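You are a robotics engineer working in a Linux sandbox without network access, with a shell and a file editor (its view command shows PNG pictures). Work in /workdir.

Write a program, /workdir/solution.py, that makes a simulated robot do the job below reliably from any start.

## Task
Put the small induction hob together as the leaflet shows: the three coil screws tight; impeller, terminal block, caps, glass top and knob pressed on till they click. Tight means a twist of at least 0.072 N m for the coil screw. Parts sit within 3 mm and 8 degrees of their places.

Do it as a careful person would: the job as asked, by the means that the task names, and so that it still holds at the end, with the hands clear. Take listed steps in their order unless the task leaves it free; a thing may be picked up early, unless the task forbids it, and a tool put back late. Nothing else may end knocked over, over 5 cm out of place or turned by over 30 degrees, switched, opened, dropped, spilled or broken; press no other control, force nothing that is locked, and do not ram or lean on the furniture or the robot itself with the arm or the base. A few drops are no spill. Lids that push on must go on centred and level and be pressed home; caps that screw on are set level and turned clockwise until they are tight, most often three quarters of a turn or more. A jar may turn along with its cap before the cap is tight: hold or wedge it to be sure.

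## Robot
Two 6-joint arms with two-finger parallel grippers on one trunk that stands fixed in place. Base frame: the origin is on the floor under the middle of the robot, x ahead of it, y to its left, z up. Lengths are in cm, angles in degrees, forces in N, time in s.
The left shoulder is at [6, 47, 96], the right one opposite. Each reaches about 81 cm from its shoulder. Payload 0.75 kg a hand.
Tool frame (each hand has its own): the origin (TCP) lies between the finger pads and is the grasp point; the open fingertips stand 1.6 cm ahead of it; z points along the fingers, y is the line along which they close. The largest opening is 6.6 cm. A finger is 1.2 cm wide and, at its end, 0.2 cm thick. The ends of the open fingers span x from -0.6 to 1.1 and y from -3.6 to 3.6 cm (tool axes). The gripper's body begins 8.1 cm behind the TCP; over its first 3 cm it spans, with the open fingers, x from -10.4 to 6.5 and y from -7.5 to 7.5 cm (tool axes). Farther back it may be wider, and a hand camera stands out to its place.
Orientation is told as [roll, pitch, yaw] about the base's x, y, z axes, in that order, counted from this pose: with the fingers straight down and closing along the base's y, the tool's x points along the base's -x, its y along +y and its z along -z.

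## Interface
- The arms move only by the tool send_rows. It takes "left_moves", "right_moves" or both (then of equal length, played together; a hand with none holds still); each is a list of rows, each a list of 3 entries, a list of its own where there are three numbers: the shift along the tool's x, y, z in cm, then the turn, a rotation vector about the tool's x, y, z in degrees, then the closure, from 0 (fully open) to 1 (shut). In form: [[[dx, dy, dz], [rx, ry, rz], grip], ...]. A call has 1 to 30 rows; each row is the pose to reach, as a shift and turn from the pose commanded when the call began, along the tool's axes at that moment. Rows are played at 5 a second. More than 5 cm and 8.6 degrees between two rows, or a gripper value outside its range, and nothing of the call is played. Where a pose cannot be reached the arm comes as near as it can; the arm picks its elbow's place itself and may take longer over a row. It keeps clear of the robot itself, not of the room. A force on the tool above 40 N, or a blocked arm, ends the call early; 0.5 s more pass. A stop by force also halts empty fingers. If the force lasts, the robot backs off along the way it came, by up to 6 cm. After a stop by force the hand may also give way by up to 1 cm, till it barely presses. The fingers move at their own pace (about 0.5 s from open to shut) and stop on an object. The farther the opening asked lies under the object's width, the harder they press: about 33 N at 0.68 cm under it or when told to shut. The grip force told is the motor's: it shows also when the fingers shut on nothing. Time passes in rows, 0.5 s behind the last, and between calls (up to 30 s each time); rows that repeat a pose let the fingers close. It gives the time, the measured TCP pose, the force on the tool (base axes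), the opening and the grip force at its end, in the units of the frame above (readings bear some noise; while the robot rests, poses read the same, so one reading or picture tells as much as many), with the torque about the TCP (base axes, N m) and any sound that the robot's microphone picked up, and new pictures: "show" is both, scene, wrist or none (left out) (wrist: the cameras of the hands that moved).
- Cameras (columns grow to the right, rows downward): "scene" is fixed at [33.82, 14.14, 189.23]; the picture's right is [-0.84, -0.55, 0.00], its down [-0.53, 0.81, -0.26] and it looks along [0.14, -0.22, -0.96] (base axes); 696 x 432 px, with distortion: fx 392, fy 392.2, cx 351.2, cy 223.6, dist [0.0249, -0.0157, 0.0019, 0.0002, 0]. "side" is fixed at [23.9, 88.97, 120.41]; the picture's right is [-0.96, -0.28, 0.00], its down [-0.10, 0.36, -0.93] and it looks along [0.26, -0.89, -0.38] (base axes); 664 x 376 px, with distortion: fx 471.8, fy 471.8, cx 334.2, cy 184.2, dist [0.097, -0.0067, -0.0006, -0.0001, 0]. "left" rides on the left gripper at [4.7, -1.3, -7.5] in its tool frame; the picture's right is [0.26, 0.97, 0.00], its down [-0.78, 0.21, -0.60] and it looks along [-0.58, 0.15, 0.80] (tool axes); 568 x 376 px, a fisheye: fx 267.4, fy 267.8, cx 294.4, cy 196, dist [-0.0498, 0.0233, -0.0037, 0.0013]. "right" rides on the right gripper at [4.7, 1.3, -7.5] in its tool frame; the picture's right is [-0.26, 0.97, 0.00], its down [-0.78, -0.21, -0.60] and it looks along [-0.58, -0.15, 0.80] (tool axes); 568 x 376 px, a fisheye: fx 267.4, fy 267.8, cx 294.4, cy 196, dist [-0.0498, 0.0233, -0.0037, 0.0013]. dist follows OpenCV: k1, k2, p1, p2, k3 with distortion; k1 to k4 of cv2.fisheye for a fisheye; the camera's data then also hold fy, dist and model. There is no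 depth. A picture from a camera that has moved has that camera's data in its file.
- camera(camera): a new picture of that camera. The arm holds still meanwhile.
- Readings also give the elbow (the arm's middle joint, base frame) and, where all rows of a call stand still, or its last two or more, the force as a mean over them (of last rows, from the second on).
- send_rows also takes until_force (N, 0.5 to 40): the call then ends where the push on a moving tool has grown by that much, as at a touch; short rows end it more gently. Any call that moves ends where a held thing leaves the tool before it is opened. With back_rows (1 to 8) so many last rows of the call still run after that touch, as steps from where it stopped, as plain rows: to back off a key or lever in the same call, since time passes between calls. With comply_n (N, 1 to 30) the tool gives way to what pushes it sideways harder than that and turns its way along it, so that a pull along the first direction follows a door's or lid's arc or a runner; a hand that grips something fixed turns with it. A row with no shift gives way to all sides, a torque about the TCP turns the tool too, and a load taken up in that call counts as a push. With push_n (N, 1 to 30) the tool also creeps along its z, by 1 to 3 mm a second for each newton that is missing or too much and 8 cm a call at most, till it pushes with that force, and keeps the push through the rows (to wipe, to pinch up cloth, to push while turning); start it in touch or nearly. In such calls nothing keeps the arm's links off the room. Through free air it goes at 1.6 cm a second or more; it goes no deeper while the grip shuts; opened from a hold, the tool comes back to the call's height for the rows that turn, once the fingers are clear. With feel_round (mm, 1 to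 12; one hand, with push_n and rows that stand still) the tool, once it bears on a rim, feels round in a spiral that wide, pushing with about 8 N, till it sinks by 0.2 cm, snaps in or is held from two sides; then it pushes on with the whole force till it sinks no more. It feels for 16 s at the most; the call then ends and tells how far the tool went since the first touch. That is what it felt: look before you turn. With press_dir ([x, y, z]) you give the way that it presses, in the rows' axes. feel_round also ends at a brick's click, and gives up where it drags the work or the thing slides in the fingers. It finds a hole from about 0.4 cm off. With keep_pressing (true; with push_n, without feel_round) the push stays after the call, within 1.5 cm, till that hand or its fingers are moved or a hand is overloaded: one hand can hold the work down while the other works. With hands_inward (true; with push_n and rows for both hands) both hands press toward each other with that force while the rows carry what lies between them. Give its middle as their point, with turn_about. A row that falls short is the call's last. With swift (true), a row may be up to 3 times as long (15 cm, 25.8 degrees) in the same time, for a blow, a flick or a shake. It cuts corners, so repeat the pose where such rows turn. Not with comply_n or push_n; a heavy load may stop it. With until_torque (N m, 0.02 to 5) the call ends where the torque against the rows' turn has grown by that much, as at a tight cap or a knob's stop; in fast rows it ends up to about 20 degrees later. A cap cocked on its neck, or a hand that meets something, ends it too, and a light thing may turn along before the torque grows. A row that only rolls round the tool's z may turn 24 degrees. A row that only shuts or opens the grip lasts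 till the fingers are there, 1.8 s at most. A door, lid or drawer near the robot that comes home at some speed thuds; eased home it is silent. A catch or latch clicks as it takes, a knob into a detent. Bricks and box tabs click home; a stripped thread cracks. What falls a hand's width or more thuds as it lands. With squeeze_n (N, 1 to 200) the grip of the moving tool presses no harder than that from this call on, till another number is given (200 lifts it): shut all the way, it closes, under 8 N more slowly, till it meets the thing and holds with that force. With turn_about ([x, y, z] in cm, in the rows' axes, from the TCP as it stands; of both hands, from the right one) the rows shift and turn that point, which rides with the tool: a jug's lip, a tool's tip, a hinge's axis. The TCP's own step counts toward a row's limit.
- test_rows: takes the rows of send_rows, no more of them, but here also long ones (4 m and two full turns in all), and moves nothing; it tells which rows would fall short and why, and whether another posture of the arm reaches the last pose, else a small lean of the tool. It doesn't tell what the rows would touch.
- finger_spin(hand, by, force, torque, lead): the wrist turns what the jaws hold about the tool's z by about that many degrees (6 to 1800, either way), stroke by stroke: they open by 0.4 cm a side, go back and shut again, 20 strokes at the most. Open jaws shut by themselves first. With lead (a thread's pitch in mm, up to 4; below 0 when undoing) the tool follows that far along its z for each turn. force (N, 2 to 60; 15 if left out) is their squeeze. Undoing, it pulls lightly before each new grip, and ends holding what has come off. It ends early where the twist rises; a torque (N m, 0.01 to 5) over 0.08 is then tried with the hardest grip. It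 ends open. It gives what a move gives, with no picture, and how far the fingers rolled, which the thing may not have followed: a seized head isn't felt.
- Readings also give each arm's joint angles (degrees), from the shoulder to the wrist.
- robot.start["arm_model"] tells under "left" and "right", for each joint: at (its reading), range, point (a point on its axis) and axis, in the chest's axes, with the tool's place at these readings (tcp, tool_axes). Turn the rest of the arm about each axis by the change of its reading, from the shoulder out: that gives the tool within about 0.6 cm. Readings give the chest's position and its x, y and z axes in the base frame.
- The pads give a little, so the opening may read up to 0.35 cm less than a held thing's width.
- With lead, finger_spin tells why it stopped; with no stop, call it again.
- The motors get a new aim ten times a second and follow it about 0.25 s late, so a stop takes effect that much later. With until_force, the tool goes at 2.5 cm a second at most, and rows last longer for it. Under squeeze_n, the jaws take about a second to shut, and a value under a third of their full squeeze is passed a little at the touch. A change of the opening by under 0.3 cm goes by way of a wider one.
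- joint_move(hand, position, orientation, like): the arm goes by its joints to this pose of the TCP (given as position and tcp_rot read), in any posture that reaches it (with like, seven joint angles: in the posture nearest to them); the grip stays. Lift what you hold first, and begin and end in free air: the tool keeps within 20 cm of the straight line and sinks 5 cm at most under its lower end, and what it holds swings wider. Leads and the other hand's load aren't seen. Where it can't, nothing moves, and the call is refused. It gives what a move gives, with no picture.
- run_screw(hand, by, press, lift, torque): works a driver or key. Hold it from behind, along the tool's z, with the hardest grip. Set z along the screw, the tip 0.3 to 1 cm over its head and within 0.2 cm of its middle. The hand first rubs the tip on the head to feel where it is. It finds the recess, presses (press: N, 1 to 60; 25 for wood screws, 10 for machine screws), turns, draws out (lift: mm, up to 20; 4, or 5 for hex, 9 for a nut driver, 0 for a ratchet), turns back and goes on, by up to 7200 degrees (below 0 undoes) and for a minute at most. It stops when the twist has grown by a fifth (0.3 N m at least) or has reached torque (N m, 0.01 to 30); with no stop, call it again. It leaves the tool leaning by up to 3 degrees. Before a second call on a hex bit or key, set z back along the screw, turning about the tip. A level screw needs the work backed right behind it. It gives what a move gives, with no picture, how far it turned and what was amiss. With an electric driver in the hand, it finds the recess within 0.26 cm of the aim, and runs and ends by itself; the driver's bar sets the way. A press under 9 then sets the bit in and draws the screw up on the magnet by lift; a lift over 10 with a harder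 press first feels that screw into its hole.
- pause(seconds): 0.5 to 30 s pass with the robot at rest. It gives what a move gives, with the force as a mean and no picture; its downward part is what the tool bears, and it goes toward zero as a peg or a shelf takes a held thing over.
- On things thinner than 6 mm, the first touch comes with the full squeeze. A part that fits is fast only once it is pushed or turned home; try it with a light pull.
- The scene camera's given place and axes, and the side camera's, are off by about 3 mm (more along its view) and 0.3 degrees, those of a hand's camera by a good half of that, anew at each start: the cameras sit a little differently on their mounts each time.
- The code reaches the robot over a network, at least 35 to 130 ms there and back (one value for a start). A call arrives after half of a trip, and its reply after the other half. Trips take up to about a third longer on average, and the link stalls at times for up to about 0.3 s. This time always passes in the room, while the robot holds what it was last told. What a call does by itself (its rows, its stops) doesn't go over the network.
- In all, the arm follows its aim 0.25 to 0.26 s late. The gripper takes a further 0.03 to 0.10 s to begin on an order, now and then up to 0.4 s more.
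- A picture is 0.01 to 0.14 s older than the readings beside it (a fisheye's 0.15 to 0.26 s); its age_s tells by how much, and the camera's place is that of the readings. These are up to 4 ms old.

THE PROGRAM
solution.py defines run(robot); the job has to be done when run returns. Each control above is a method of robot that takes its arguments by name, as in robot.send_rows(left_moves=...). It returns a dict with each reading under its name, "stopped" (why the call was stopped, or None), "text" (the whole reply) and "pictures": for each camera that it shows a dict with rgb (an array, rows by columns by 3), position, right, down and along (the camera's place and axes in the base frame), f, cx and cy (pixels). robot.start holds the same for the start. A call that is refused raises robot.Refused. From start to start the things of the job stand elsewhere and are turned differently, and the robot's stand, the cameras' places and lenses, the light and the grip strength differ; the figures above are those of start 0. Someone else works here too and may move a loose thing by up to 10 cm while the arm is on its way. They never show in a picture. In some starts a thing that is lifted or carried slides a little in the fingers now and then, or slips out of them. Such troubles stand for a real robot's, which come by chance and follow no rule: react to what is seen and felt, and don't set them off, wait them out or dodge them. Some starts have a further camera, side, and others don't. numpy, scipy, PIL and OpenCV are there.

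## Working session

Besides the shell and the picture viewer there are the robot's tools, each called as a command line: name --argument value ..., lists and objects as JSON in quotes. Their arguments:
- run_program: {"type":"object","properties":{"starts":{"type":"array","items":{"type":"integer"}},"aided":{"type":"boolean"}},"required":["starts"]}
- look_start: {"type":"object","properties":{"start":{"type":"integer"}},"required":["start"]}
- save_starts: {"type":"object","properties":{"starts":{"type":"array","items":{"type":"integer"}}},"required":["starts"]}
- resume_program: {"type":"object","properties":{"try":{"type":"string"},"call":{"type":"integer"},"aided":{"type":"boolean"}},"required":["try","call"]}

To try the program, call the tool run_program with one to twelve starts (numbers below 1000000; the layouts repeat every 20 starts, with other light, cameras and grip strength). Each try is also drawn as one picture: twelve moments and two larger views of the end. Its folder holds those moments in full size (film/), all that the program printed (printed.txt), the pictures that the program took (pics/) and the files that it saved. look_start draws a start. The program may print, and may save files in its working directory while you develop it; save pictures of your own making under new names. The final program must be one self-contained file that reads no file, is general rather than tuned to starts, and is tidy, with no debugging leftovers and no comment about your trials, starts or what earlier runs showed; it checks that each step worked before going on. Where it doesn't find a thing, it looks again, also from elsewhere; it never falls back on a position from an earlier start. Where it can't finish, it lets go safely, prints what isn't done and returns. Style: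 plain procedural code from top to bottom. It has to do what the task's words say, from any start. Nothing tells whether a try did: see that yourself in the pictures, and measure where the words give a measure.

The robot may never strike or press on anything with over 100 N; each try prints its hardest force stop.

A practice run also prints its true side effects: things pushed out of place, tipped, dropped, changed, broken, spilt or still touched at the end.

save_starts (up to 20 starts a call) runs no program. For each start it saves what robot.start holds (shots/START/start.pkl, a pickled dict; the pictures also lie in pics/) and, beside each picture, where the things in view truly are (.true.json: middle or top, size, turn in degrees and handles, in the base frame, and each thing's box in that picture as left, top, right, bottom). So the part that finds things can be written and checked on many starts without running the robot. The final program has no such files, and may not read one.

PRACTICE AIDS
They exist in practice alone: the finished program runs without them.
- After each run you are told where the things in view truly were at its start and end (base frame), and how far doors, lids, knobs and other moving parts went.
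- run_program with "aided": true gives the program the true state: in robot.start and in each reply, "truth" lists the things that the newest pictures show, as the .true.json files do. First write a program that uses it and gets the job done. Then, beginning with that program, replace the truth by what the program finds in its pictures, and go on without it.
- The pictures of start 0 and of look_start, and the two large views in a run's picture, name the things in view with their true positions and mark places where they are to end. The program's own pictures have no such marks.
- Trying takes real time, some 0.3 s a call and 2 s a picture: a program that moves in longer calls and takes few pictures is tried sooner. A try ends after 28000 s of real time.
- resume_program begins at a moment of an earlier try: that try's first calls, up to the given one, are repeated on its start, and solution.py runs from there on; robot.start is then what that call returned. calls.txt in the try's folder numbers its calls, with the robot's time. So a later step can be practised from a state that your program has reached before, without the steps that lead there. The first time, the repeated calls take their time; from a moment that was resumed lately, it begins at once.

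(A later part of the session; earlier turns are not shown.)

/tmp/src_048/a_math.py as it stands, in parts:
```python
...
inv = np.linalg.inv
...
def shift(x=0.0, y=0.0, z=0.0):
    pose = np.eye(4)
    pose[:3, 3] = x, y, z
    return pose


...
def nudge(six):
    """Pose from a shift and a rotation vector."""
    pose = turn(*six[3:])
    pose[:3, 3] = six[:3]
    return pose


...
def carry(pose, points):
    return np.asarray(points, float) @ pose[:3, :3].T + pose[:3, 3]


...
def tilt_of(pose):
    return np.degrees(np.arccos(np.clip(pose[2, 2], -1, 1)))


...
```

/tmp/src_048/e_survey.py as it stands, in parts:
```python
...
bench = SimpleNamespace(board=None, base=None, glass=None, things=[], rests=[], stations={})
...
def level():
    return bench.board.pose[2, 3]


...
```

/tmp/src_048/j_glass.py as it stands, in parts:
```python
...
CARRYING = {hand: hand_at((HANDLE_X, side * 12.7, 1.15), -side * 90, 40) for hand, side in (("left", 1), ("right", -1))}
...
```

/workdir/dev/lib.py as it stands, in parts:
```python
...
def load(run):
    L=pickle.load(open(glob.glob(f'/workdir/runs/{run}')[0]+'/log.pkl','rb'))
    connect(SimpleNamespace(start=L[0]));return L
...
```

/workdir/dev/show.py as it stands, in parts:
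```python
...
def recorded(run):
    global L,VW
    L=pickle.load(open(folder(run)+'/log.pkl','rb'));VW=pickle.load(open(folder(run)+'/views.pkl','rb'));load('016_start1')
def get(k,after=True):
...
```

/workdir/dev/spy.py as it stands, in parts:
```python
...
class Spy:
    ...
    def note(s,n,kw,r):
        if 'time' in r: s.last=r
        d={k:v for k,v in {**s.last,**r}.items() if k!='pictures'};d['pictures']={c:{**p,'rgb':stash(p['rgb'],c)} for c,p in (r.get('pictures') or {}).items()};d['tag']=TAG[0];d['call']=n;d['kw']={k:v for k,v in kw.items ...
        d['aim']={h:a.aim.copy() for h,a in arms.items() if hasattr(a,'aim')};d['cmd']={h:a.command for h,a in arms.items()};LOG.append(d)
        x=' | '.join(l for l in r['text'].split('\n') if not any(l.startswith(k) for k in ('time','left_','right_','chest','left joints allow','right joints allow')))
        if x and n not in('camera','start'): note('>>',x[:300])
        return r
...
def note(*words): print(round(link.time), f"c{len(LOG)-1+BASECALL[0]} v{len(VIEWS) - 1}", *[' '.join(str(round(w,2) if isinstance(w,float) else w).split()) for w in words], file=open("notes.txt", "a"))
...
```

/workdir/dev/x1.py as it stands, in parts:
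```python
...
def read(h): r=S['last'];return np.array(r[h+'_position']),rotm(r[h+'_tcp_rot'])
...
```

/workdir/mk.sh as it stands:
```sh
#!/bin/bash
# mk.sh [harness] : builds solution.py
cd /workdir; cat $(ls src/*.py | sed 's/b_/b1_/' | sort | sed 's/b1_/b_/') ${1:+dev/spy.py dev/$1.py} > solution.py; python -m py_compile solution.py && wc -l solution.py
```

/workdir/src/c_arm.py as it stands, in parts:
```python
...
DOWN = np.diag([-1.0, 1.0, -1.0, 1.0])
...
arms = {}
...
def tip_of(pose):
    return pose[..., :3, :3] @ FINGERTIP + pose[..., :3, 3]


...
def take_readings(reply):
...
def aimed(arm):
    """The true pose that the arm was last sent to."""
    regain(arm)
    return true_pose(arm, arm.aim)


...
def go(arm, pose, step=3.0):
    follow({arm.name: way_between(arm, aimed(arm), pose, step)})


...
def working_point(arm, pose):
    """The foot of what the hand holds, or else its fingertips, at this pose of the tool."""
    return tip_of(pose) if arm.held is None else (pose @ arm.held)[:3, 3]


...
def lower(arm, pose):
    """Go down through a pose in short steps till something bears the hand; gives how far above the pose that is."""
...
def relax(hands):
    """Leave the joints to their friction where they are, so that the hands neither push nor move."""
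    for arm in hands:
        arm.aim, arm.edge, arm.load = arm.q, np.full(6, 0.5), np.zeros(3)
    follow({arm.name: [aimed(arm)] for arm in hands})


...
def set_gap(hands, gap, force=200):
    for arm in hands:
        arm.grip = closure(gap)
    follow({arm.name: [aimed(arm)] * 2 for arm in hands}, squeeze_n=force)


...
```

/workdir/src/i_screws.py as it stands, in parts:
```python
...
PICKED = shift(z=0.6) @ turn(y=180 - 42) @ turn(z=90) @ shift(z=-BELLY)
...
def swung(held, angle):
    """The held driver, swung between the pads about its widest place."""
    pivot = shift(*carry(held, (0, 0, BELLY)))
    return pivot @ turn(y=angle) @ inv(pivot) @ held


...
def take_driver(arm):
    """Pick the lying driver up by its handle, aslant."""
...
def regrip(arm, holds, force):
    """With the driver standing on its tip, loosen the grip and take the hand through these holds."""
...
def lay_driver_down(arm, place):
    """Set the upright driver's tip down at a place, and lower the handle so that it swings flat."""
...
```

resume_program --try "048_start15" --call 822 --aided true

```text
start 15: the program ran to its end; ended at 1861 s after 406 calls; force stops 0; side effects: none; picture: runs/049_start15/film.png
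truly, at the start (base frame, cm): cooling fan frame middle [69.8, -41.5, 76.0], turned -90.0 degrees; green power module middle [49.8, -23.5, 77.1], turned -90.0 degrees; key and display strip middle [39.8, -1.5, 78.1], turned -90.0 degrees; touch key spring middle [52.8, -34.5, 76.0], turned -90.0 degrees; touch key spring middle [52.8, -39.0, 76.0], turned -90.0 degrees; air baffle middle [46.8, -41.5, 76.3], turned -90.0 degrees; induction coil middle [65.4, -25.5, 76.8], turned -90.0 degrees; sensor holder middle [52.8, -43.5, 75.9], turned -90.0 degrees; heat sensor middle [40.8, -32.5, 76.0], turned -90.0 degrees; fan impeller middle [60.3, -41.5, 75.9], turned -90.0 degrees; red retaining cap middle [39.8, 15.0, 75.8], turned -90.0 degrees; red retaining cap middle [39.8, 19.4, 75.8], turned -90.0 degrees; red retaining cap middle [39.8, 23.8, 75.8], turned -90.0 degrees; red retaining cap middle [39.8, 28.2, 75.8], turned -90.0 degrees; mains terminal block middle [46.8, -34.0, 76.0], turned -90.0 degrees; coil screw middle [40.8, -17.5, 75.8], turned -90.0 degrees
truly, at the end (base frame, cm): cooling fan frame middle [66.8, -12.9, 77.2], turned -88.0 degrees; green power module middle [62.3, -1.8, 77.6], turned -88.0 degrees; key and display strip middle [45.5, -6.3, 81.1], turned -88.0 degrees; touch key spring middle [45.3, -0.8, 80.2], turned -141.0 degrees; touch key spring middle [45.4, -3.4, 80.2], turned -147.0 degrees; air baffle middle [60.1, -13.2, 77.5], turned -88.0 degrees; induction coil middle [60.7, -5.7, 79.4], turned -88.0 degrees; sensor holder middle [59.7, -5.7, 79.9], turned -133.0 degrees; heat sensor middle [59.7, -5.7, 80.6], turned -157.0 degrees; fan impeller middle [66.8, -12.9, 77.9], turned 47.0 degrees; red retaining cap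 middle [45.1, 1.4, 80.0], turned -73.0 degrees; red retaining cap middle [45.7, -14.0, 80.0], turned -120.0 degrees; red retaining cap middle [65.3, -7.4, 77.5], turned -179.0 degrees; red retaining cap middle [59.2, 3.8, 77.5], turned -167.0 degrees; mains terminal block middle [69.1, 1.7, 77.3], turned -88.0 degrees; glass hob top middle [44.9, 24.8, 76.5], turned -122.0 degrees
18 SETBACK stopped in row 6 (left hand): the held thing left the tool; the commanded pose is now the measured one
19 SETBACK stopped in row 7 (left hand): the held thing left the tool; the commanded pose is now the measured one
20 SETBACK stopped in row 7 (left hand): the held thing left the tool; the commanded pose is now the measured one
24 SETBACK the fingers landed on the glass top
```

```bash
cd /workdir; grep -v ' slide ' runs/049_start15/notes.txt | cut -c1-170
```

```text
1263 c825 v1 confirm base 0.73 [ 0.03 -0.03 0.05 0.04 0.17 0.02]
1290 c843 v3 confirm base 0.73 [-0.01 -0.07 0.04 -0. 0.02 0.26]
1325 c866 v4 lying 0.79 [-0. 0.02 0.09 0.31 -0.01 0.12]
1343 c880 v4 lowered 0.63 [-0.15 -0.03 -0.03] [-4.3 1.9 8.5]
1348 c882 v4 regrip 12 [-0.3 0.11 -0.12] [ 1.4 -0.6 6. ] 3.29
1351 c886 v4 >> stopped in row 6 (left hand): the held thing left the tool; the commanded pose is now the measured one
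1373 c896 v5 lying 0.78 [ 0.43 1.49 0.2 0.15 -0.19 1.31]
1373 c896 v5 SETBACK stopped in row 6 (left hand): the held thing left the tool; the commanded pose is now the measured one
1387 c906 v5 STATE t19 23:48:15 cpu 4
1393 c908 v6 lying 0.76 [-0.02 0.02 0.08 0.31 0.01 0. ]
1413 c925 v6 lowered 0.79 [-0.06 -0.09 0.08] [-5.3 1.3 6.6]
1418 c927 v6 regrip 12 [-0.24 0.19 -0.13] [ 3.5 -0.4 3.8] 3.35
1420 c931 v6 >> stopped in row 7 (left hand): the held thing left the tool; the commanded pose is now the measured one
1442 c941 v7 lying 0.76 [ 0.45 1.56 0.19 0.08 0.32 -2.35]
1442 c941 v7 SETBACK stopped in row 7 (left hand): the held thing left the tool; the commanded pose is now the measured one
1457 c951 v7 STATE t20 23:48:56 cpu 4
1465 c954 v9 confirm base 0.74 [ 0.04 -0.19 0.1 0.26 -0.06 -0.07]
1500 c979 v11 confirm base 0.79 [0.06 0.05 0.04 0.11 0.06 0.06]
1529 c997 v12 lying 0.79 [0.06 0.02 0.08 0.28 0.02 0.03]
1548 c1013 v12 lowered 0.88 [-0.01 -0.01 0.15] [-5.3 1.3 9.4]
1553 c1015 v12 regrip 12 [-0.3 0.12 -0.12] [2. 0.1 3.8] 3.35
1556 c1019 v12 >> stopped in row 7 (left hand): the held thing left the tool; the commanded pose is now the measured one
1578 c1029 v13 lying 0.77 [ 0.59 1.09 0.16 0.2 -0.02 0.08]
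1578 c1029 v13 SETBACK stopped in row 7 (left hand): the held thing left the tool; the commanded pose is now the measured one
1592 c1039 v13 STATE t21 23:51:55 cpu 7
1599 c1042 v15 confirm base 0.74 [ 0.11 0.05 0.07 0.1 0.01 -0.08]
1615 c1055 v15 ---- sensor holder right 25 2.98
1624 c1058 v16 refit sensor holder 0.77 [-0.06 -0. 0. 0. 0. 0. ]
1629 c1063 v16 at grasp [-0.04 -0.04 -0.02] [ 1. -0.2 2. ]
1630 c1064 v16 closed [-0.05 -0.02 -0.06] 1.49
1639 c1068 v17 in hand 0.58 [-0.1 -0. 0.06 -0. -0.89 0. ] far 0.12 [-0.24 -0.03 0.39 0.02 -1.87 -0. ]
1639 c1068 v17 confirm base 0.76 [ 0.1 0.05 0.04 0.23 -0.03 -0.07]
1641 c1070 v18 in hand 0.63 [-0.04 -0.01 0.09 -0. -0.57 0. ] far 0.11 [-0.15 -0.03 0.34 0.01 -1.57 -0. ]
1641 c1070 v18 confirm base 0.74 [-0.02 -0.01 0.06 0.27 0.03 -0.03]
1641 c1070 v18 room [0.06] 1.3380325562046989
1651 c1082 v18 lowered 3.47 [0.06 0.01 0.01] [1.1 0.1 9.1]
1651 c1082 v18 seated [0.06 0.01 0.01]
1656 c1087 v19 confirm base 0.73 [-0.04 0.01 0.06 0.16 -0.15 0.09]
1656 c1087 v19 refit sensor holder 0.86 [-0.03 0.03 -0.05 -0.68 -0.39 -0. ]
1656 c1087 v19 STATE t22 23:53:15 cpu 8
1656 c1087 v19 ---- heat sensor right 30 2.99
1662 c1089 v20 refit heat sensor 0.68 [0.48 0.33 0. 0. 0. 0. ]
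1668 c1094 v20 at grasp [-0.04 -0.05 0.06] [-6.5 -0.6 7. ]
1669 c1095 v20 closed [-0.02 0.09 0.08] 1.49
1677 c1098 v21 in hand 0.49 [-0.05 0. -0.01 0.03 -0.16 -0. ] far -0.01 [-0.17 0.01 0.19 0.03 -2.26 -0. ]
1677 c1098 v21 confirm base 0.75 [ 0. -0.01 0.02 0.14 -0.17 -0.07]
1680 c1100 v22 in hand 0.49 [-0.05 0.02 0.01 0.03 -0.13 -0. ] far 0.08 [-0.21 0.02 0.34 0.02 -5.6 -0. ]
1680 c1100 v22 confirm base 0.73 [-0.01 0.01 0.03 0.09 -0.14 -0.01]
1680 c1100 v22 room [-0.02] 0.21632523110366506
1687 c1109 v22 lowered 4.09 [-0.15 -0.08 0.52] [-2.8 -2.9 9.9]
1695 c1120 v22 lowered 5.08 [0.07 0.23 0.22] [ 0. -0.8 4.9]
1695 c1120 v22 seated [0.07 0.23 0.22]
1700 c1125 v23 confirm base 0.78 [-0.01 0. 0.07 0.07 -0.09 0.03]
1700 c1125 v23 refit heat sensor 0.78 [ 0.01 -0. 0.19 -1.2 -0.63 0. ]
1700 c1125 v23 STATE t23 23:54:03 cpu 10
1710 c1128 v24 lying 0.8 [ 0.04 0.02 0.09 0.3 0.04 -0.04]
1731 c1146 v24 lowered 0.04 [ 0.09 0.13 -0.03] [-4.2 1. 7.1]
1740 c1152 v25 lying 0.75 [ 0.14 0.06 0.06 0.16 0.17 -0.96]
1740 c1152 v25 STATE t24 23:54:25 cpu 10
1749 c1156 v27 confirm base 0.72 [ 0.04 -0.02 0.07 0.05 0.05 -0.11]
1773 c1173 v29 confirm base 0.74 [ 0.03 0.03 -0. 0.06 0.12 0.15]
1805 c1194 v30 confirm glass top 0.68 [-0.06 0.18 0.03 -0.02 0.09 0.49]
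1831 c1213 v32 confirm base 0.7 [-0.07 0.03 0.04 0.07 0.13 -0.5 ]
1831 c1213 v32 STATE before 23:56:49 cpu 13
1839 c1216 v34 confirm glass top 0.7 [ 0.27 0.03 0.1 -0. 0.07 1.54]
1842 c1218 v34 SETBACK the fingers landed on the glass top
1861 c1228 v34 STATE t25 23:57:05 cpu 13
```

View /workdir/runs/049_start15/film.png

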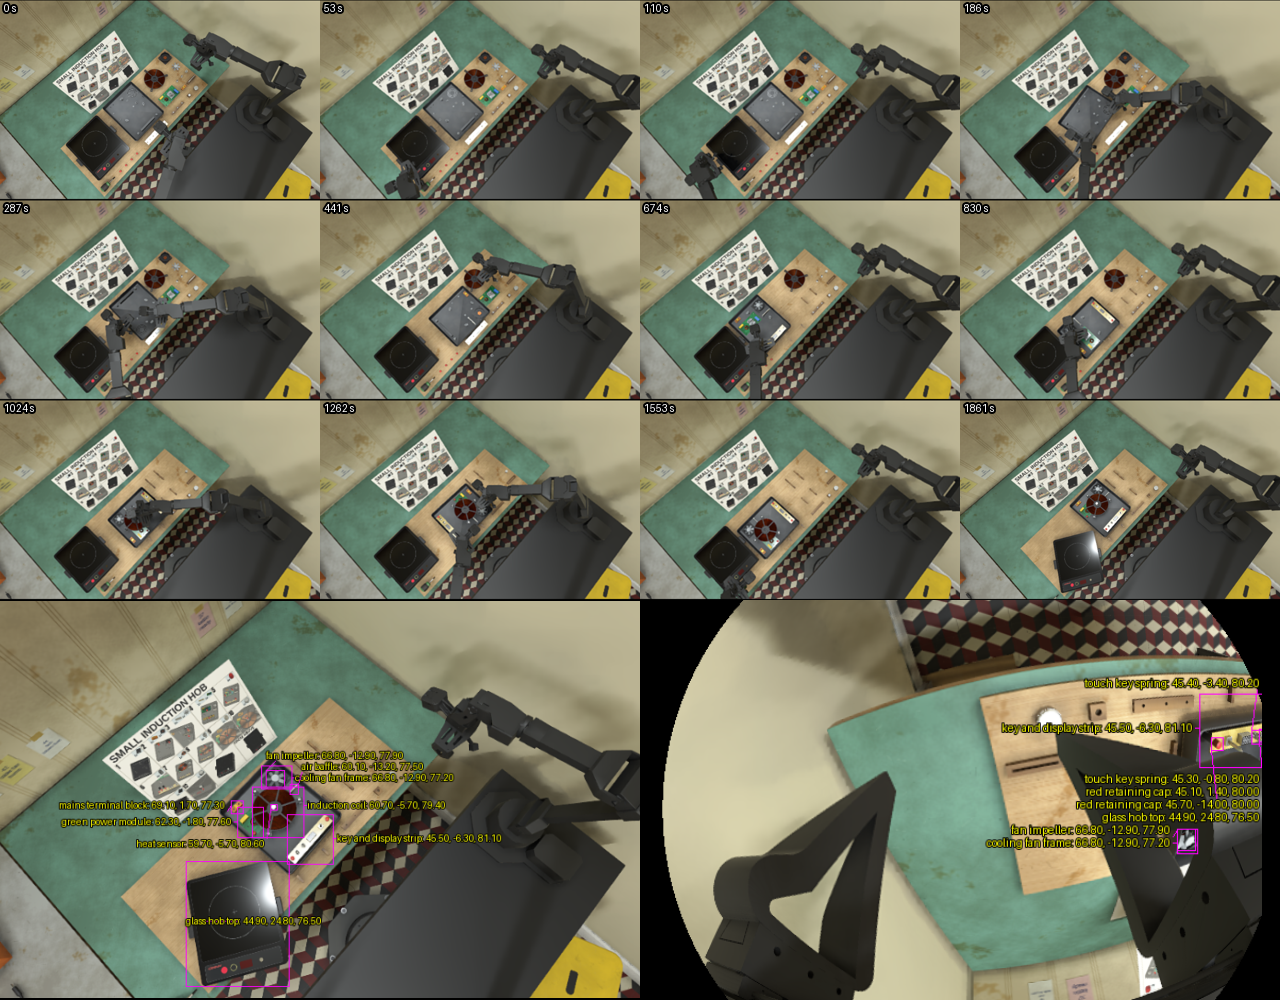

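```bash
cd /workdir && python dev/show.py 049 4 130 3 20n 22n 23n 23 && cp /tmp/a.png /tmp/b.png && python dev/show.py 049 2 0 1 31 32 33 34 && python - <<'E'
import cv2,numpy as np
a=cv2.imread('/tmp/a.png');b=cv2.imread('/tmp/b.png');a=cv2.resize(a,None,fx=b.shape[1]/a.shape[1],fy=b.shape[1]/a.shape[1]);cv2.imwrite('/tmp/a.png',np.vstack([b,a]))
E
cat > /tmp/t.py <<'E'
exec(open('/workdir/dev/show.py').read())
recorded('049');get(34);g=bench.glass.pose@nudge([.27,.03,0,0,0,1.54])
for i in range(392,400):
    take_readings(L[i]);print(i+822,[(carry(inv(g),tip_of(a.pose)),a.force,a.gap) for a in arms.values()])
print(tip_of(CARRYING['left']))
E
python /tmp/t.py
```

```text
1214 [(array([ 0.79, 12.71,  5.19]), array([1.2, 0.3, 1.9]), 6.29), (array([  0.19, -12.57,   4.91]), array([0.9, 1.2, 1.2]), 6.32)]
1215 [(array([ 0.75, 12.69,  5.14]), array([1.98, 0.13, 1.92]), 6.29), (array([  0.18, -12.59,   4.87]), array([0.81, 1.25, 1.82]), 6.32)]
1216 [(array([ 0.74, 12.68,  5.11]), array([ 1.1, -0.3,  2. ]), 6.29), (array([  0.19, -12.62,   4.83]), array([0.2, 0.8, 2. ]), 6.32)]
1217 [(array([ 0.87, 12.53,  3.65]), array([-0.6, -0.6,  2.4]), 6.29), (array([  1.06, -12.73,   3.24]), array([1.2, 2.1, 1.7]), 6.32)]
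1218 [(array([ 1.21, 12.9 ,  1.37]), array([-7.7,  0.4,  2.1]), 6.29), (array([  1.  , -12.17,   2.42]), array([ -7.8, -15.2,  10.6]), 6.32)]
1219 [(array([ 1.28, 12.98,  1.4 ]), array([-0.8,  1.1,  0.2]), 6.29), (array([  0.99, -12.15,   2.42]), array([ -7.1, -14.5,  11.6]), 6.32)]
1220 [(array([ 1.33, 12.98,  1.39]), array([ 0.39, -0.02, -1.09]), 6.57), (array([  0.99, -12.13,   2.42]), array([ -7.33, -14.89,  10.39]), 6.32)]
1221 [(array([ 1.3 , 12.95,  2.14]), array([ 0.2, -0.3, -3.4]), 6.57), (array([  0.99, -12.12,   2.42]), array([ -5.9, -14.8,  10.1]), 6.32)]
[ 0.9  12.7   1.15]
```

View /tmp/a.png

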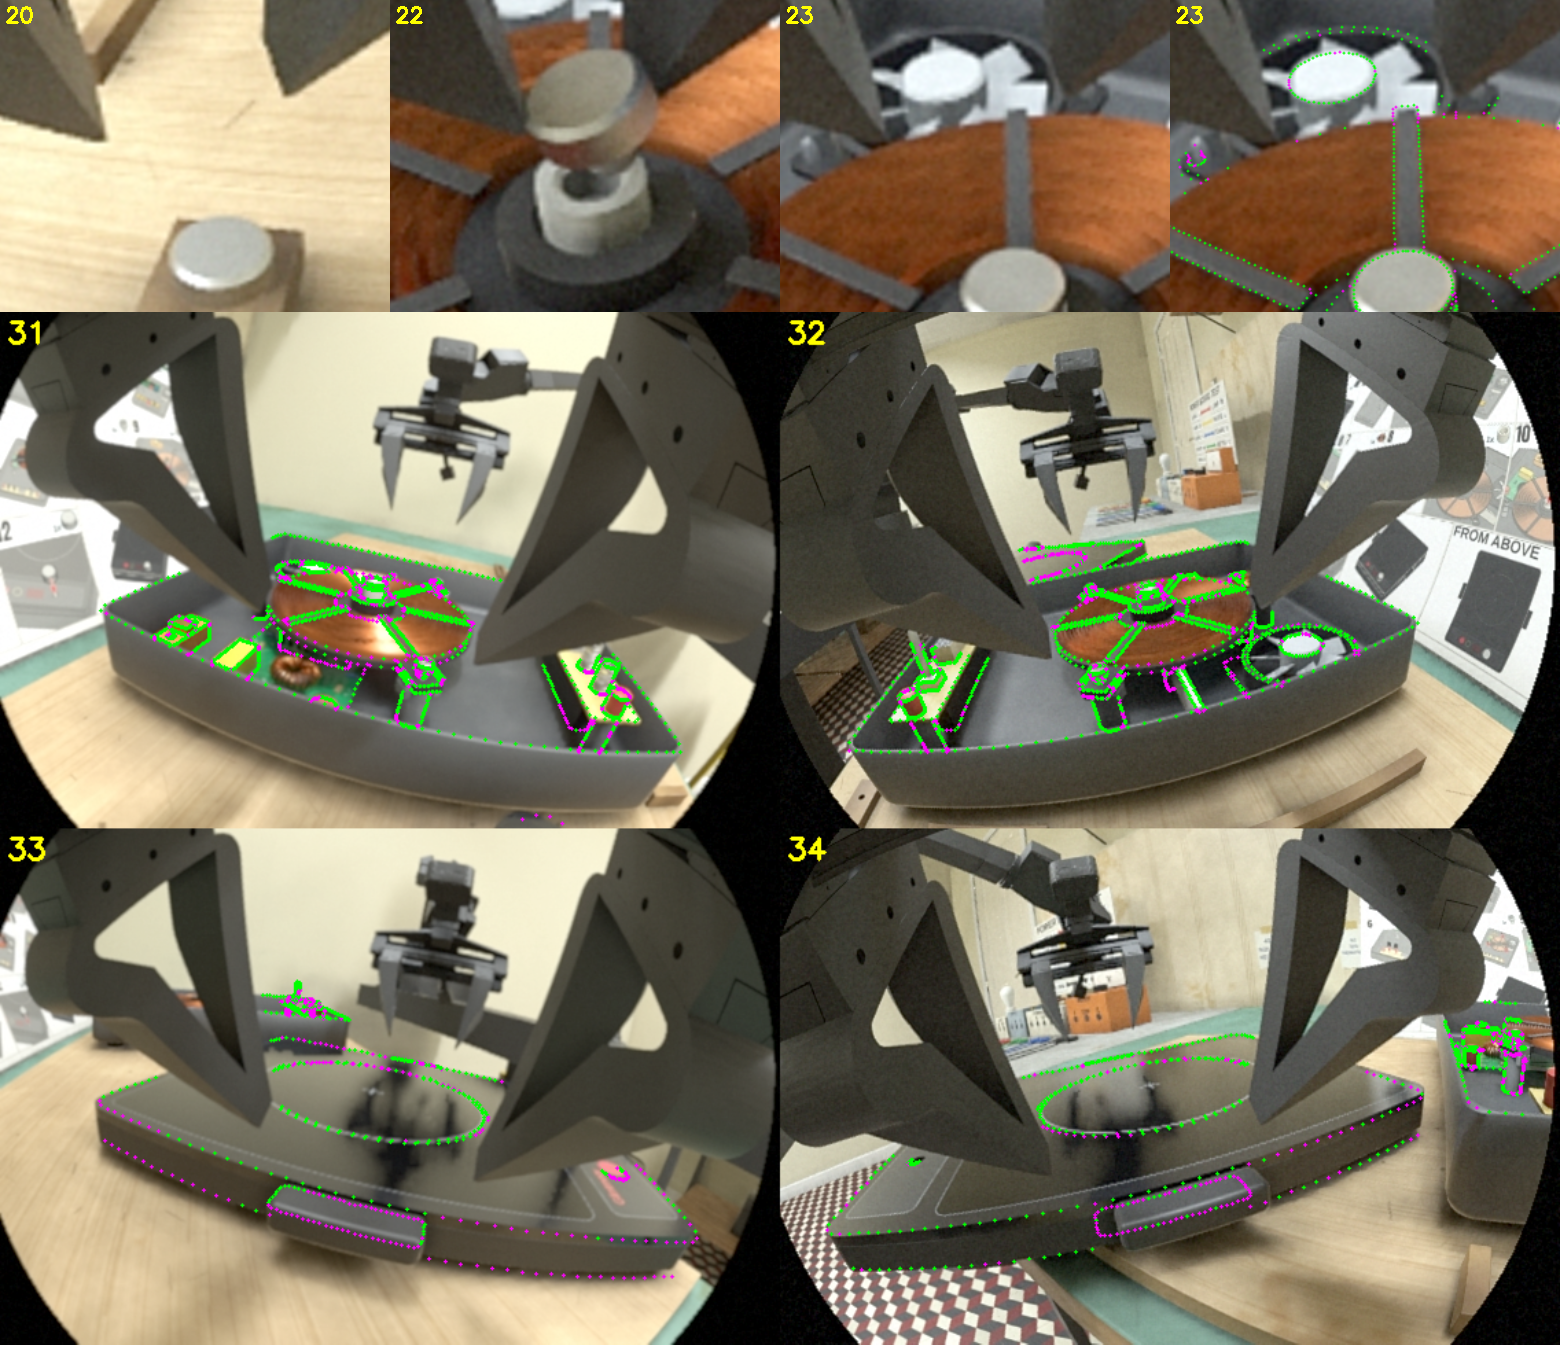

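```bash
cd /workdir && cat > /tmp/t.py <<'E'
exec(open('/workdir/dev/show.py').read())
recorded('049');get(4)
for i in [*range(879,895),*range(926,936),*range(1014,1023)]:
    take_readings(L[i-822]);a=arms['left'];print(i,tip_of(a.pose)-(0,0,level()),round(tilt_of(a.pose@DOWN)),a.force,a.gap,a.grip_force,L[i-822]['kw'] if L[i-822]['call']=='send_rows' else '')
E
python /tmp/t.py; python - <<'E'
import json,glob
f=sorted(glob.glob('/workdir/shots/0/pics/*scene*true.json'))[0];d=json.load(open(f))
for t in (d if isinstance(d,list) else d.get('things',d)):
    s=json.dumps(t)
    if any(k in s for k in('sensor','knob','screw')): print(s[:260])
E
```

```text
879 [39.87 37.93  6.67] 42 [-3.   1.4  0.9] 3.32 33.1 {}
880 [39.89 37.92  6.62] 42 [-4.3  1.9  8.5] 3.32 33.3 {}
881 [39.9  37.92  6.63] 42 [-2.4  1.9  7.5] 3.35 14.6 {'squeeze_n': 12}
882 [39.55 37.46  6.08] 0 [ 1.4 -0.6  6. ] 3.29 12.2 {}
883 [39.55 37.44  6.08] 0 [-0.8  1.1  1.5] 3.29 12.3 {}
884 [39.55 37.44  6.09] 0 [-2.03  0.25  0.84] 3.25 31.8 {'squeeze_n': 200}
885 [39.56 37.44  6.09] 0 [-0.32  0.13 -1.1 ] 3.32 7.3 {'squeeze_n': 5}
886 [39.15 37.58  4.84] 1 [ 0.  -0.7 -1.4] 3.01 4.6 {}
887 [39.11 37.59  4.84] 1 [ 0.3 -0.4 -0.9] 3.01 4.8 
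888 [39.88 36.44  6.56] 40 [1.  0.8 1.9] 2.98 3.1 {}
889 [39.81 36.38  4.64] 40 [0.2 0.2 1.1] 2.98 2.8 {}
890 [40.05 38.84  0.65] 40 [-3.7 -0.1  2.1] 2.98 2.4 {}
891 [40.06 38.85  0.62] 40 [ 0.4  0.5 -1.1] 2.94 2.9 {}
892 [40.15 38.82  0.66] 40 [ 0.01  0.03 -0.46] 4.77 0.0 {'squeeze_n': 200}
893 [40.17 38.93  1.37] 40 [ 2.4  1.  -3.8] 4.77 0.1 {}
894 [40.08 38.88  4.18] 40 [ 3.8  1.2 -4. ] 4.77 0.1 {}
926 [40.45 39.32  6.73] 42 [-4.4  3.4  2.6] 3.41 13.6 {'squeeze_n': 12}
927 [40.14 38.95  6.18] 0 [ 3.5 -0.4  3.8] 3.35 11.5 {}
928 [40.14 38.92  6.19] 0 [ 1.2 -0.9  0.8] 3.35 11.7 {}
929 [40.13 38.91  6.19] 0 [ 2.21 -0.42  0.33] 3.29 32.0 {'squeeze_n': 200}
930 [40.13 38.91  6.22] 0 [ 0.94  0.14 -1.22] 3.35 7.2 {'squeeze_n': 5}
931 [39.87 38.93  4.85] 0 [ 2.1 -1.   0.4] 3.04 4.8 {}
932 [39.84 38.93  4.86] 1 [-3.2  1.  -2. ] 3.04 4.9 
933 [40.08 36.32  6.78] 40 [ 1.2 -0.6  1.2] 3.04 4.8 {}
934 [39.95 36.32  4.83] 40 [0.2 0.  0.9] 3.04 4.8 {}
935 [40.26 38.94  0.84] 40 [-3.2 -0.4  2.2] 2.98 3.9 {}
1014 [40.54 39.45  6.8 ] 43 [-0.8 -1.2  5.8] 3.38 14.7 {'squeeze_n': 12}
1015 [40.2  39.02  6.26] 0 [2.  0.1 3.8] 3.35 11.9 {}
1016 [40.2  38.99  6.25] 0 [-0.8  0.2  1.7] 3.35 11.4 {}
1017 [40.2  38.98  6.26] 1 [-0.41  0.23  1.24] 3.32 31.3 {'squeeze_n': 200}
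1018 [40.2  38.98  6.26] 1 [-0.07 -0.07 -1.02] 3.38 7.2 {'squeeze_n': 5}
1019 [39.83 38.86  4.83] 1 [ 2.4 -1.1 -0.5] 3.01 7.0 {}
1020 [39.83 38.86  4.84] 1 [ 0.4  0.5 -0.8] 2.94 5.4 
1021 [39.89 36.33  6.64] 40 [1.3 0.6 0.9] 2.94 4.6 {}
1022 [39.9  36.33  4.6 ] 40 [0.4 0.3 1.2] 2.94 5.2 {}
{"name": "sensor holder", "centre": [52.8, -43.5, 75.9], "size": [1.6, 1.6, 1.5], "yaw": -90.0, "tilt": 0, "foot_top_z": [75.2, 76.7], "box": [399, 137, 404, 143]}
{"name": "heat sensor", "centre": [40.8, -32.5, 76.0], "size": [1.6, 1.6, 1.4], "yaw": -90.0, "tilt": 0, "foot_top_z": [75.3, 76.7], "box": [414, 183, 419, 189]}
{"name": "coil screw", "centre": [40.8, -17.5, 75.8], "size": [0.9, 0.9, 1.3], "yaw": -90.0, "tilt": 0, "foot_top_z": [75.2, 76.5]}
```

```bash
cd /workdir && cat > dev/x7.py <<'E'
RESUME='/workdir/runs/048_start15/state_t18.pkl'
def safe(f,*a):
    try: f(*a)
    except Setback as e: note('SETBACK',e)
def main():
    arm=arms['left'];take_driver(arm);safe(see_driver,arm);arm.held=PICKED
    spot = bench.driver.pose @ shift(y=-1)
    go(arm, shift(z=1.5) @ spot @ inv(arm.held));lower(arm, spot @ inv(arm.held))
    regrip(arm, [swung(arm.held, angle) for angle in np.linspace(0, 42, 17)], 12)
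    for k in range(8):
        h=tip_of(arm.pose)[2]-level();note('DEPTH',h,arm.gap)
        go(arm, shift(z=1.2) @ aimed(arm), 0.6);safe(see_driver,arm)
        lower(arm,shift(z=-1.2)@aimed(arm))
        set_gap([arm],0,4)
        safe(lower,arm,shift(z=1.05)@arm.pose);relax([arm]);note('loose',arm.gap);set_gap([arm],0)
        arm.held = arm.held @ shift(z=level() - working_point(arm, arm.pose)[2])
    go(arm, shift(z=1.2) @ aimed(arm), 0.6);safe(see_driver,arm)
    lay_driver_down(arm,bench.driver_home)
E
./mk.sh x7
```

```text
2112 solution.py
```

resume_program --try "048_start15" --call 822 --aided true

```text
start 15: the program ran to its end; ended at 1395 s after 127 calls; force stops 0; side effects: none; picture: runs/050_start15/film.png
truly, at the start (base frame, cm): cooling fan frame middle [69.8, -41.5, 76.0], turned -90.0 degrees; green power module middle [49.8, -23.5, 77.1], turned -90.0 degrees; key and display strip middle [39.8, -1.5, 78.1], turned -90.0 degrees; touch key spring middle [52.8, -34.5, 76.0], turned -90.0 degrees; touch key spring middle [52.8, -39.0, 76.0], turned -90.0 degrees; air baffle middle [46.8, -41.5, 76.3], turned -90.0 degrees; induction coil middle [65.4, -25.5, 76.8], turned -90.0 degrees; sensor holder middle [52.8, -43.5, 75.9], turned -90.0 degrees; heat sensor middle [40.8, -32.5, 76.0], turned -90.0 degrees; fan impeller middle [60.3, -41.5, 75.9], turned -90.0 degrees; red retaining cap middle [39.8, 15.0, 75.8], turned -90.0 degrees; red retaining cap middle [39.8, 19.4, 75.8], turned -90.0 degrees; red retaining cap middle [39.8, 23.8, 75.8], turned -90.0 degrees; red retaining cap middle [39.8, 28.2, 75.8], turned -90.0 degrees; mains terminal block middle [46.8, -34.0, 76.0], turned -90.0 degrees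; coil screw middle [40.8, -17.5, 75.8], turned -90.0 degrees
truly, at the end (base frame, cm): cooling fan frame middle [46.2, -13.2, 77.2], turned 178.0 degrees; green power module middle [57.7, -9.5, 77.6], turned 178.0 degrees; key and display strip middle [54.4, 7.6, 81.1], turned 178.0 degrees; touch key spring middle [59.9, 7.3, 80.2], turned 123.0 degrees; touch key spring middle [57.2, 7.5, 80.2], turned 118.0 degrees; air baffle middle [46.5, -6.5, 77.5], turned 178.0 degrees; induction coil middle [53.9, -7.7, 79.4], turned 178.0 degrees; sensor holder middle [52.8, -43.5, 75.9], turned -90.0 degrees; heat sensor middle [40.8, -32.5, 76.0], turned -90.0 degrees; fan impeller middle [46.2, -13.2, 77.9], turned -47.0 degrees; red retaining cap middle [62.1, 7.4, 80.0], turned -167.0 degrees; red retaining cap middle [46.7, 7.9, 80.0], turned 146.0 degrees; red retaining cap middle [51.8, -12.1, 77.5], turned 86.0 degrees; red retaining cap middle [63.4, -6.9, 77.5], turned 99.0 degrees; mains terminal block middle [60.6, -16.6, 77.3], turned 178.0 degrees; coil screw middle [61.0, -2.9, 79.4], turned 89.0 degrees
SETBACK the screwdriver is not where it was
```

```bash
cd /workdir; grep -v ' slide ' runs/050_start15/notes.txt | cut -c1-170; python dev/show.py 050 5 150 2 1n 2n 3n 4n 5n 6n 7n 8n 9n 10n
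```

```text
1265 c825 v0 lying 0.77 [ 0.01 0.02 0.1 0.34 -0.03 0.18]
1276 c833 v1 driver 0.67 [-3.16 -0.01 7.36] [-0. 0.07 0.89] 3.35
1283 c839 v1 lowered 1.05 [-0.04 -0.1 0. ] [-4.1 0.5 11.8]
1288 c841 v1 regrip 12 [-0.32 0.58 -0.12] [3.3 0.7 4.2] 3.35
1290 c843 v1 DEPTH 6.14 3.29
1292 c845 v2 driver 0.79 [-0.99 0.09 7.64] [-0.27 0.04 0.48] 3.29
1296 c850 v2 lowered 1.01 [0.01 0.02 0.01] [-6.3 0.6 12.4]
1298 c852 v2 lowered 1.37 [ 0.06 0.03 -1.08] [-1.6 1. 9.2]
1298 c853 v2 loose 3.35
1299 c854 v2 DEPTH 6.01 3.29
1302 c856 v3 driver 0.79 [-1.09 0.07 7.55] [-0.25 0.05 0.4 ] 3.29
1306 c861 v3 lowered 0.94 [-0.01 -0.02 -0.02] [-3.7 1.4 12.1]
1308 c863 v3 lowered 1.11 [ 0. 0.14 -1.11] [-3.3 2.8 9.1]
1308 c864 v3 loose 3.32
1309 c865 v3 DEPTH 5.87 3.25
1312 c867 v4 driver 0.75 [-1.36 -0. 7.41] [-0.23 0.06 0.3 ] 3.25
1315 c871 v4 lowered 1.02 [ 0.04 0.02 -0.06] [-2. 0.2 11.6]
1319 c876 v4 lowered 0.98 [ 0.08 0.45 -1.73] [0. 2.1 3.2]
1320 c877 v4 loose 3.22
1321 c878 v4 DEPTH 5.04 3.13
1323 c880 v5 driver 0.81 [-3.29 0.01 6.55] [-0.32 0.12 -0.01] 3.13
1326 c884 v5 lowered 0.39 [-0.1 0.06 -0.05] [-1.8 1.6 9. ]
1329 c887 v5 lowered -0.5 [-0.03 0.42 -1.68] [-1.8 1.4 2.4]
1330 c888 v5 loose 3.04
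1330 c889 v5 DEPTH 4.19 2.98
1333 c891 v6 driver 0.81 [-4.07 0.05 5.22] [ 0.18 0.12 -0.59] 2.98
1336 c895 v6 lowered 0.26 [ 0. 0.06 -0.09] [-2.6 0.1 8.8]
1339 c898 v6 lowered -0.5 [-0.07 0.23 -1.79] [-4.1 1.4 2. ]
1339 c899 v6 loose 3.01
1340 c900 v6 DEPTH 3.22 2.98
1343 c902 v7 driver 0.75 [-4.12 0.08 4.73] [ 0.6 0.11 -0.71] 2.98
1348 c909 v7 lowered 0.1 [ 0.05 0.42 -0.56] [-1.9 2.7 8.5]
1350 c911 v7 lowered -0.5 [-0.1 -0.05 -1.45] [-0.6 0.4 1.8]
1351 c912 v7 loose 3.01
1352 c913 v7 DEPTH 1.94 2.94
1354 c915 v8 driver 0.61 [-3.01 0.02 5.24] [ 0.96 -0.01 -0.77] 2.94
1361 c924 v8 lowered -0.5 [-0.06 0.22 -1.41] [-1.6 1.4 2.3]
1363 c926 v8 lowered 1.04 [-0. 0.05 -1.12] [-5.6 0.1 10.4]
1364 c927 v8 loose 2.98
1364 c928 v8 DEPTH 0.26 2.94
1367 c930 v9 driver 0.39 [-2.76 -0.09 1.99] [ 2.38 -0.05 -3.04] 2.94
1367 c930 v9 SETBACK the screwdriver is not seen in the hand
1370 c934 v9 lowered 0.94 [-0.06 0.09 0.02] [-5.9 1.3 12.1]
1372 c936 v9 lowered 1.6 [ 0.01 -0. -1.05] [-7. 1. 16.8]
1373 c937 v9 loose 2.98
1376 c940 v10 driver 0.52 [-4.32 -0.32 1.12] [ 2.08 -0.08 -2.16] 2.94
1395 c949 v11 lying 0.27 [-0.51 0.1 0. -0.11 0.4 -2.96]
1395 c949 v11 Traceback (most recent call last): File "solution.py", line 2092, in run main() ~~~~^^ File "solution.py", line 2112, in main lay_driver_down(arm,bench.driv
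```

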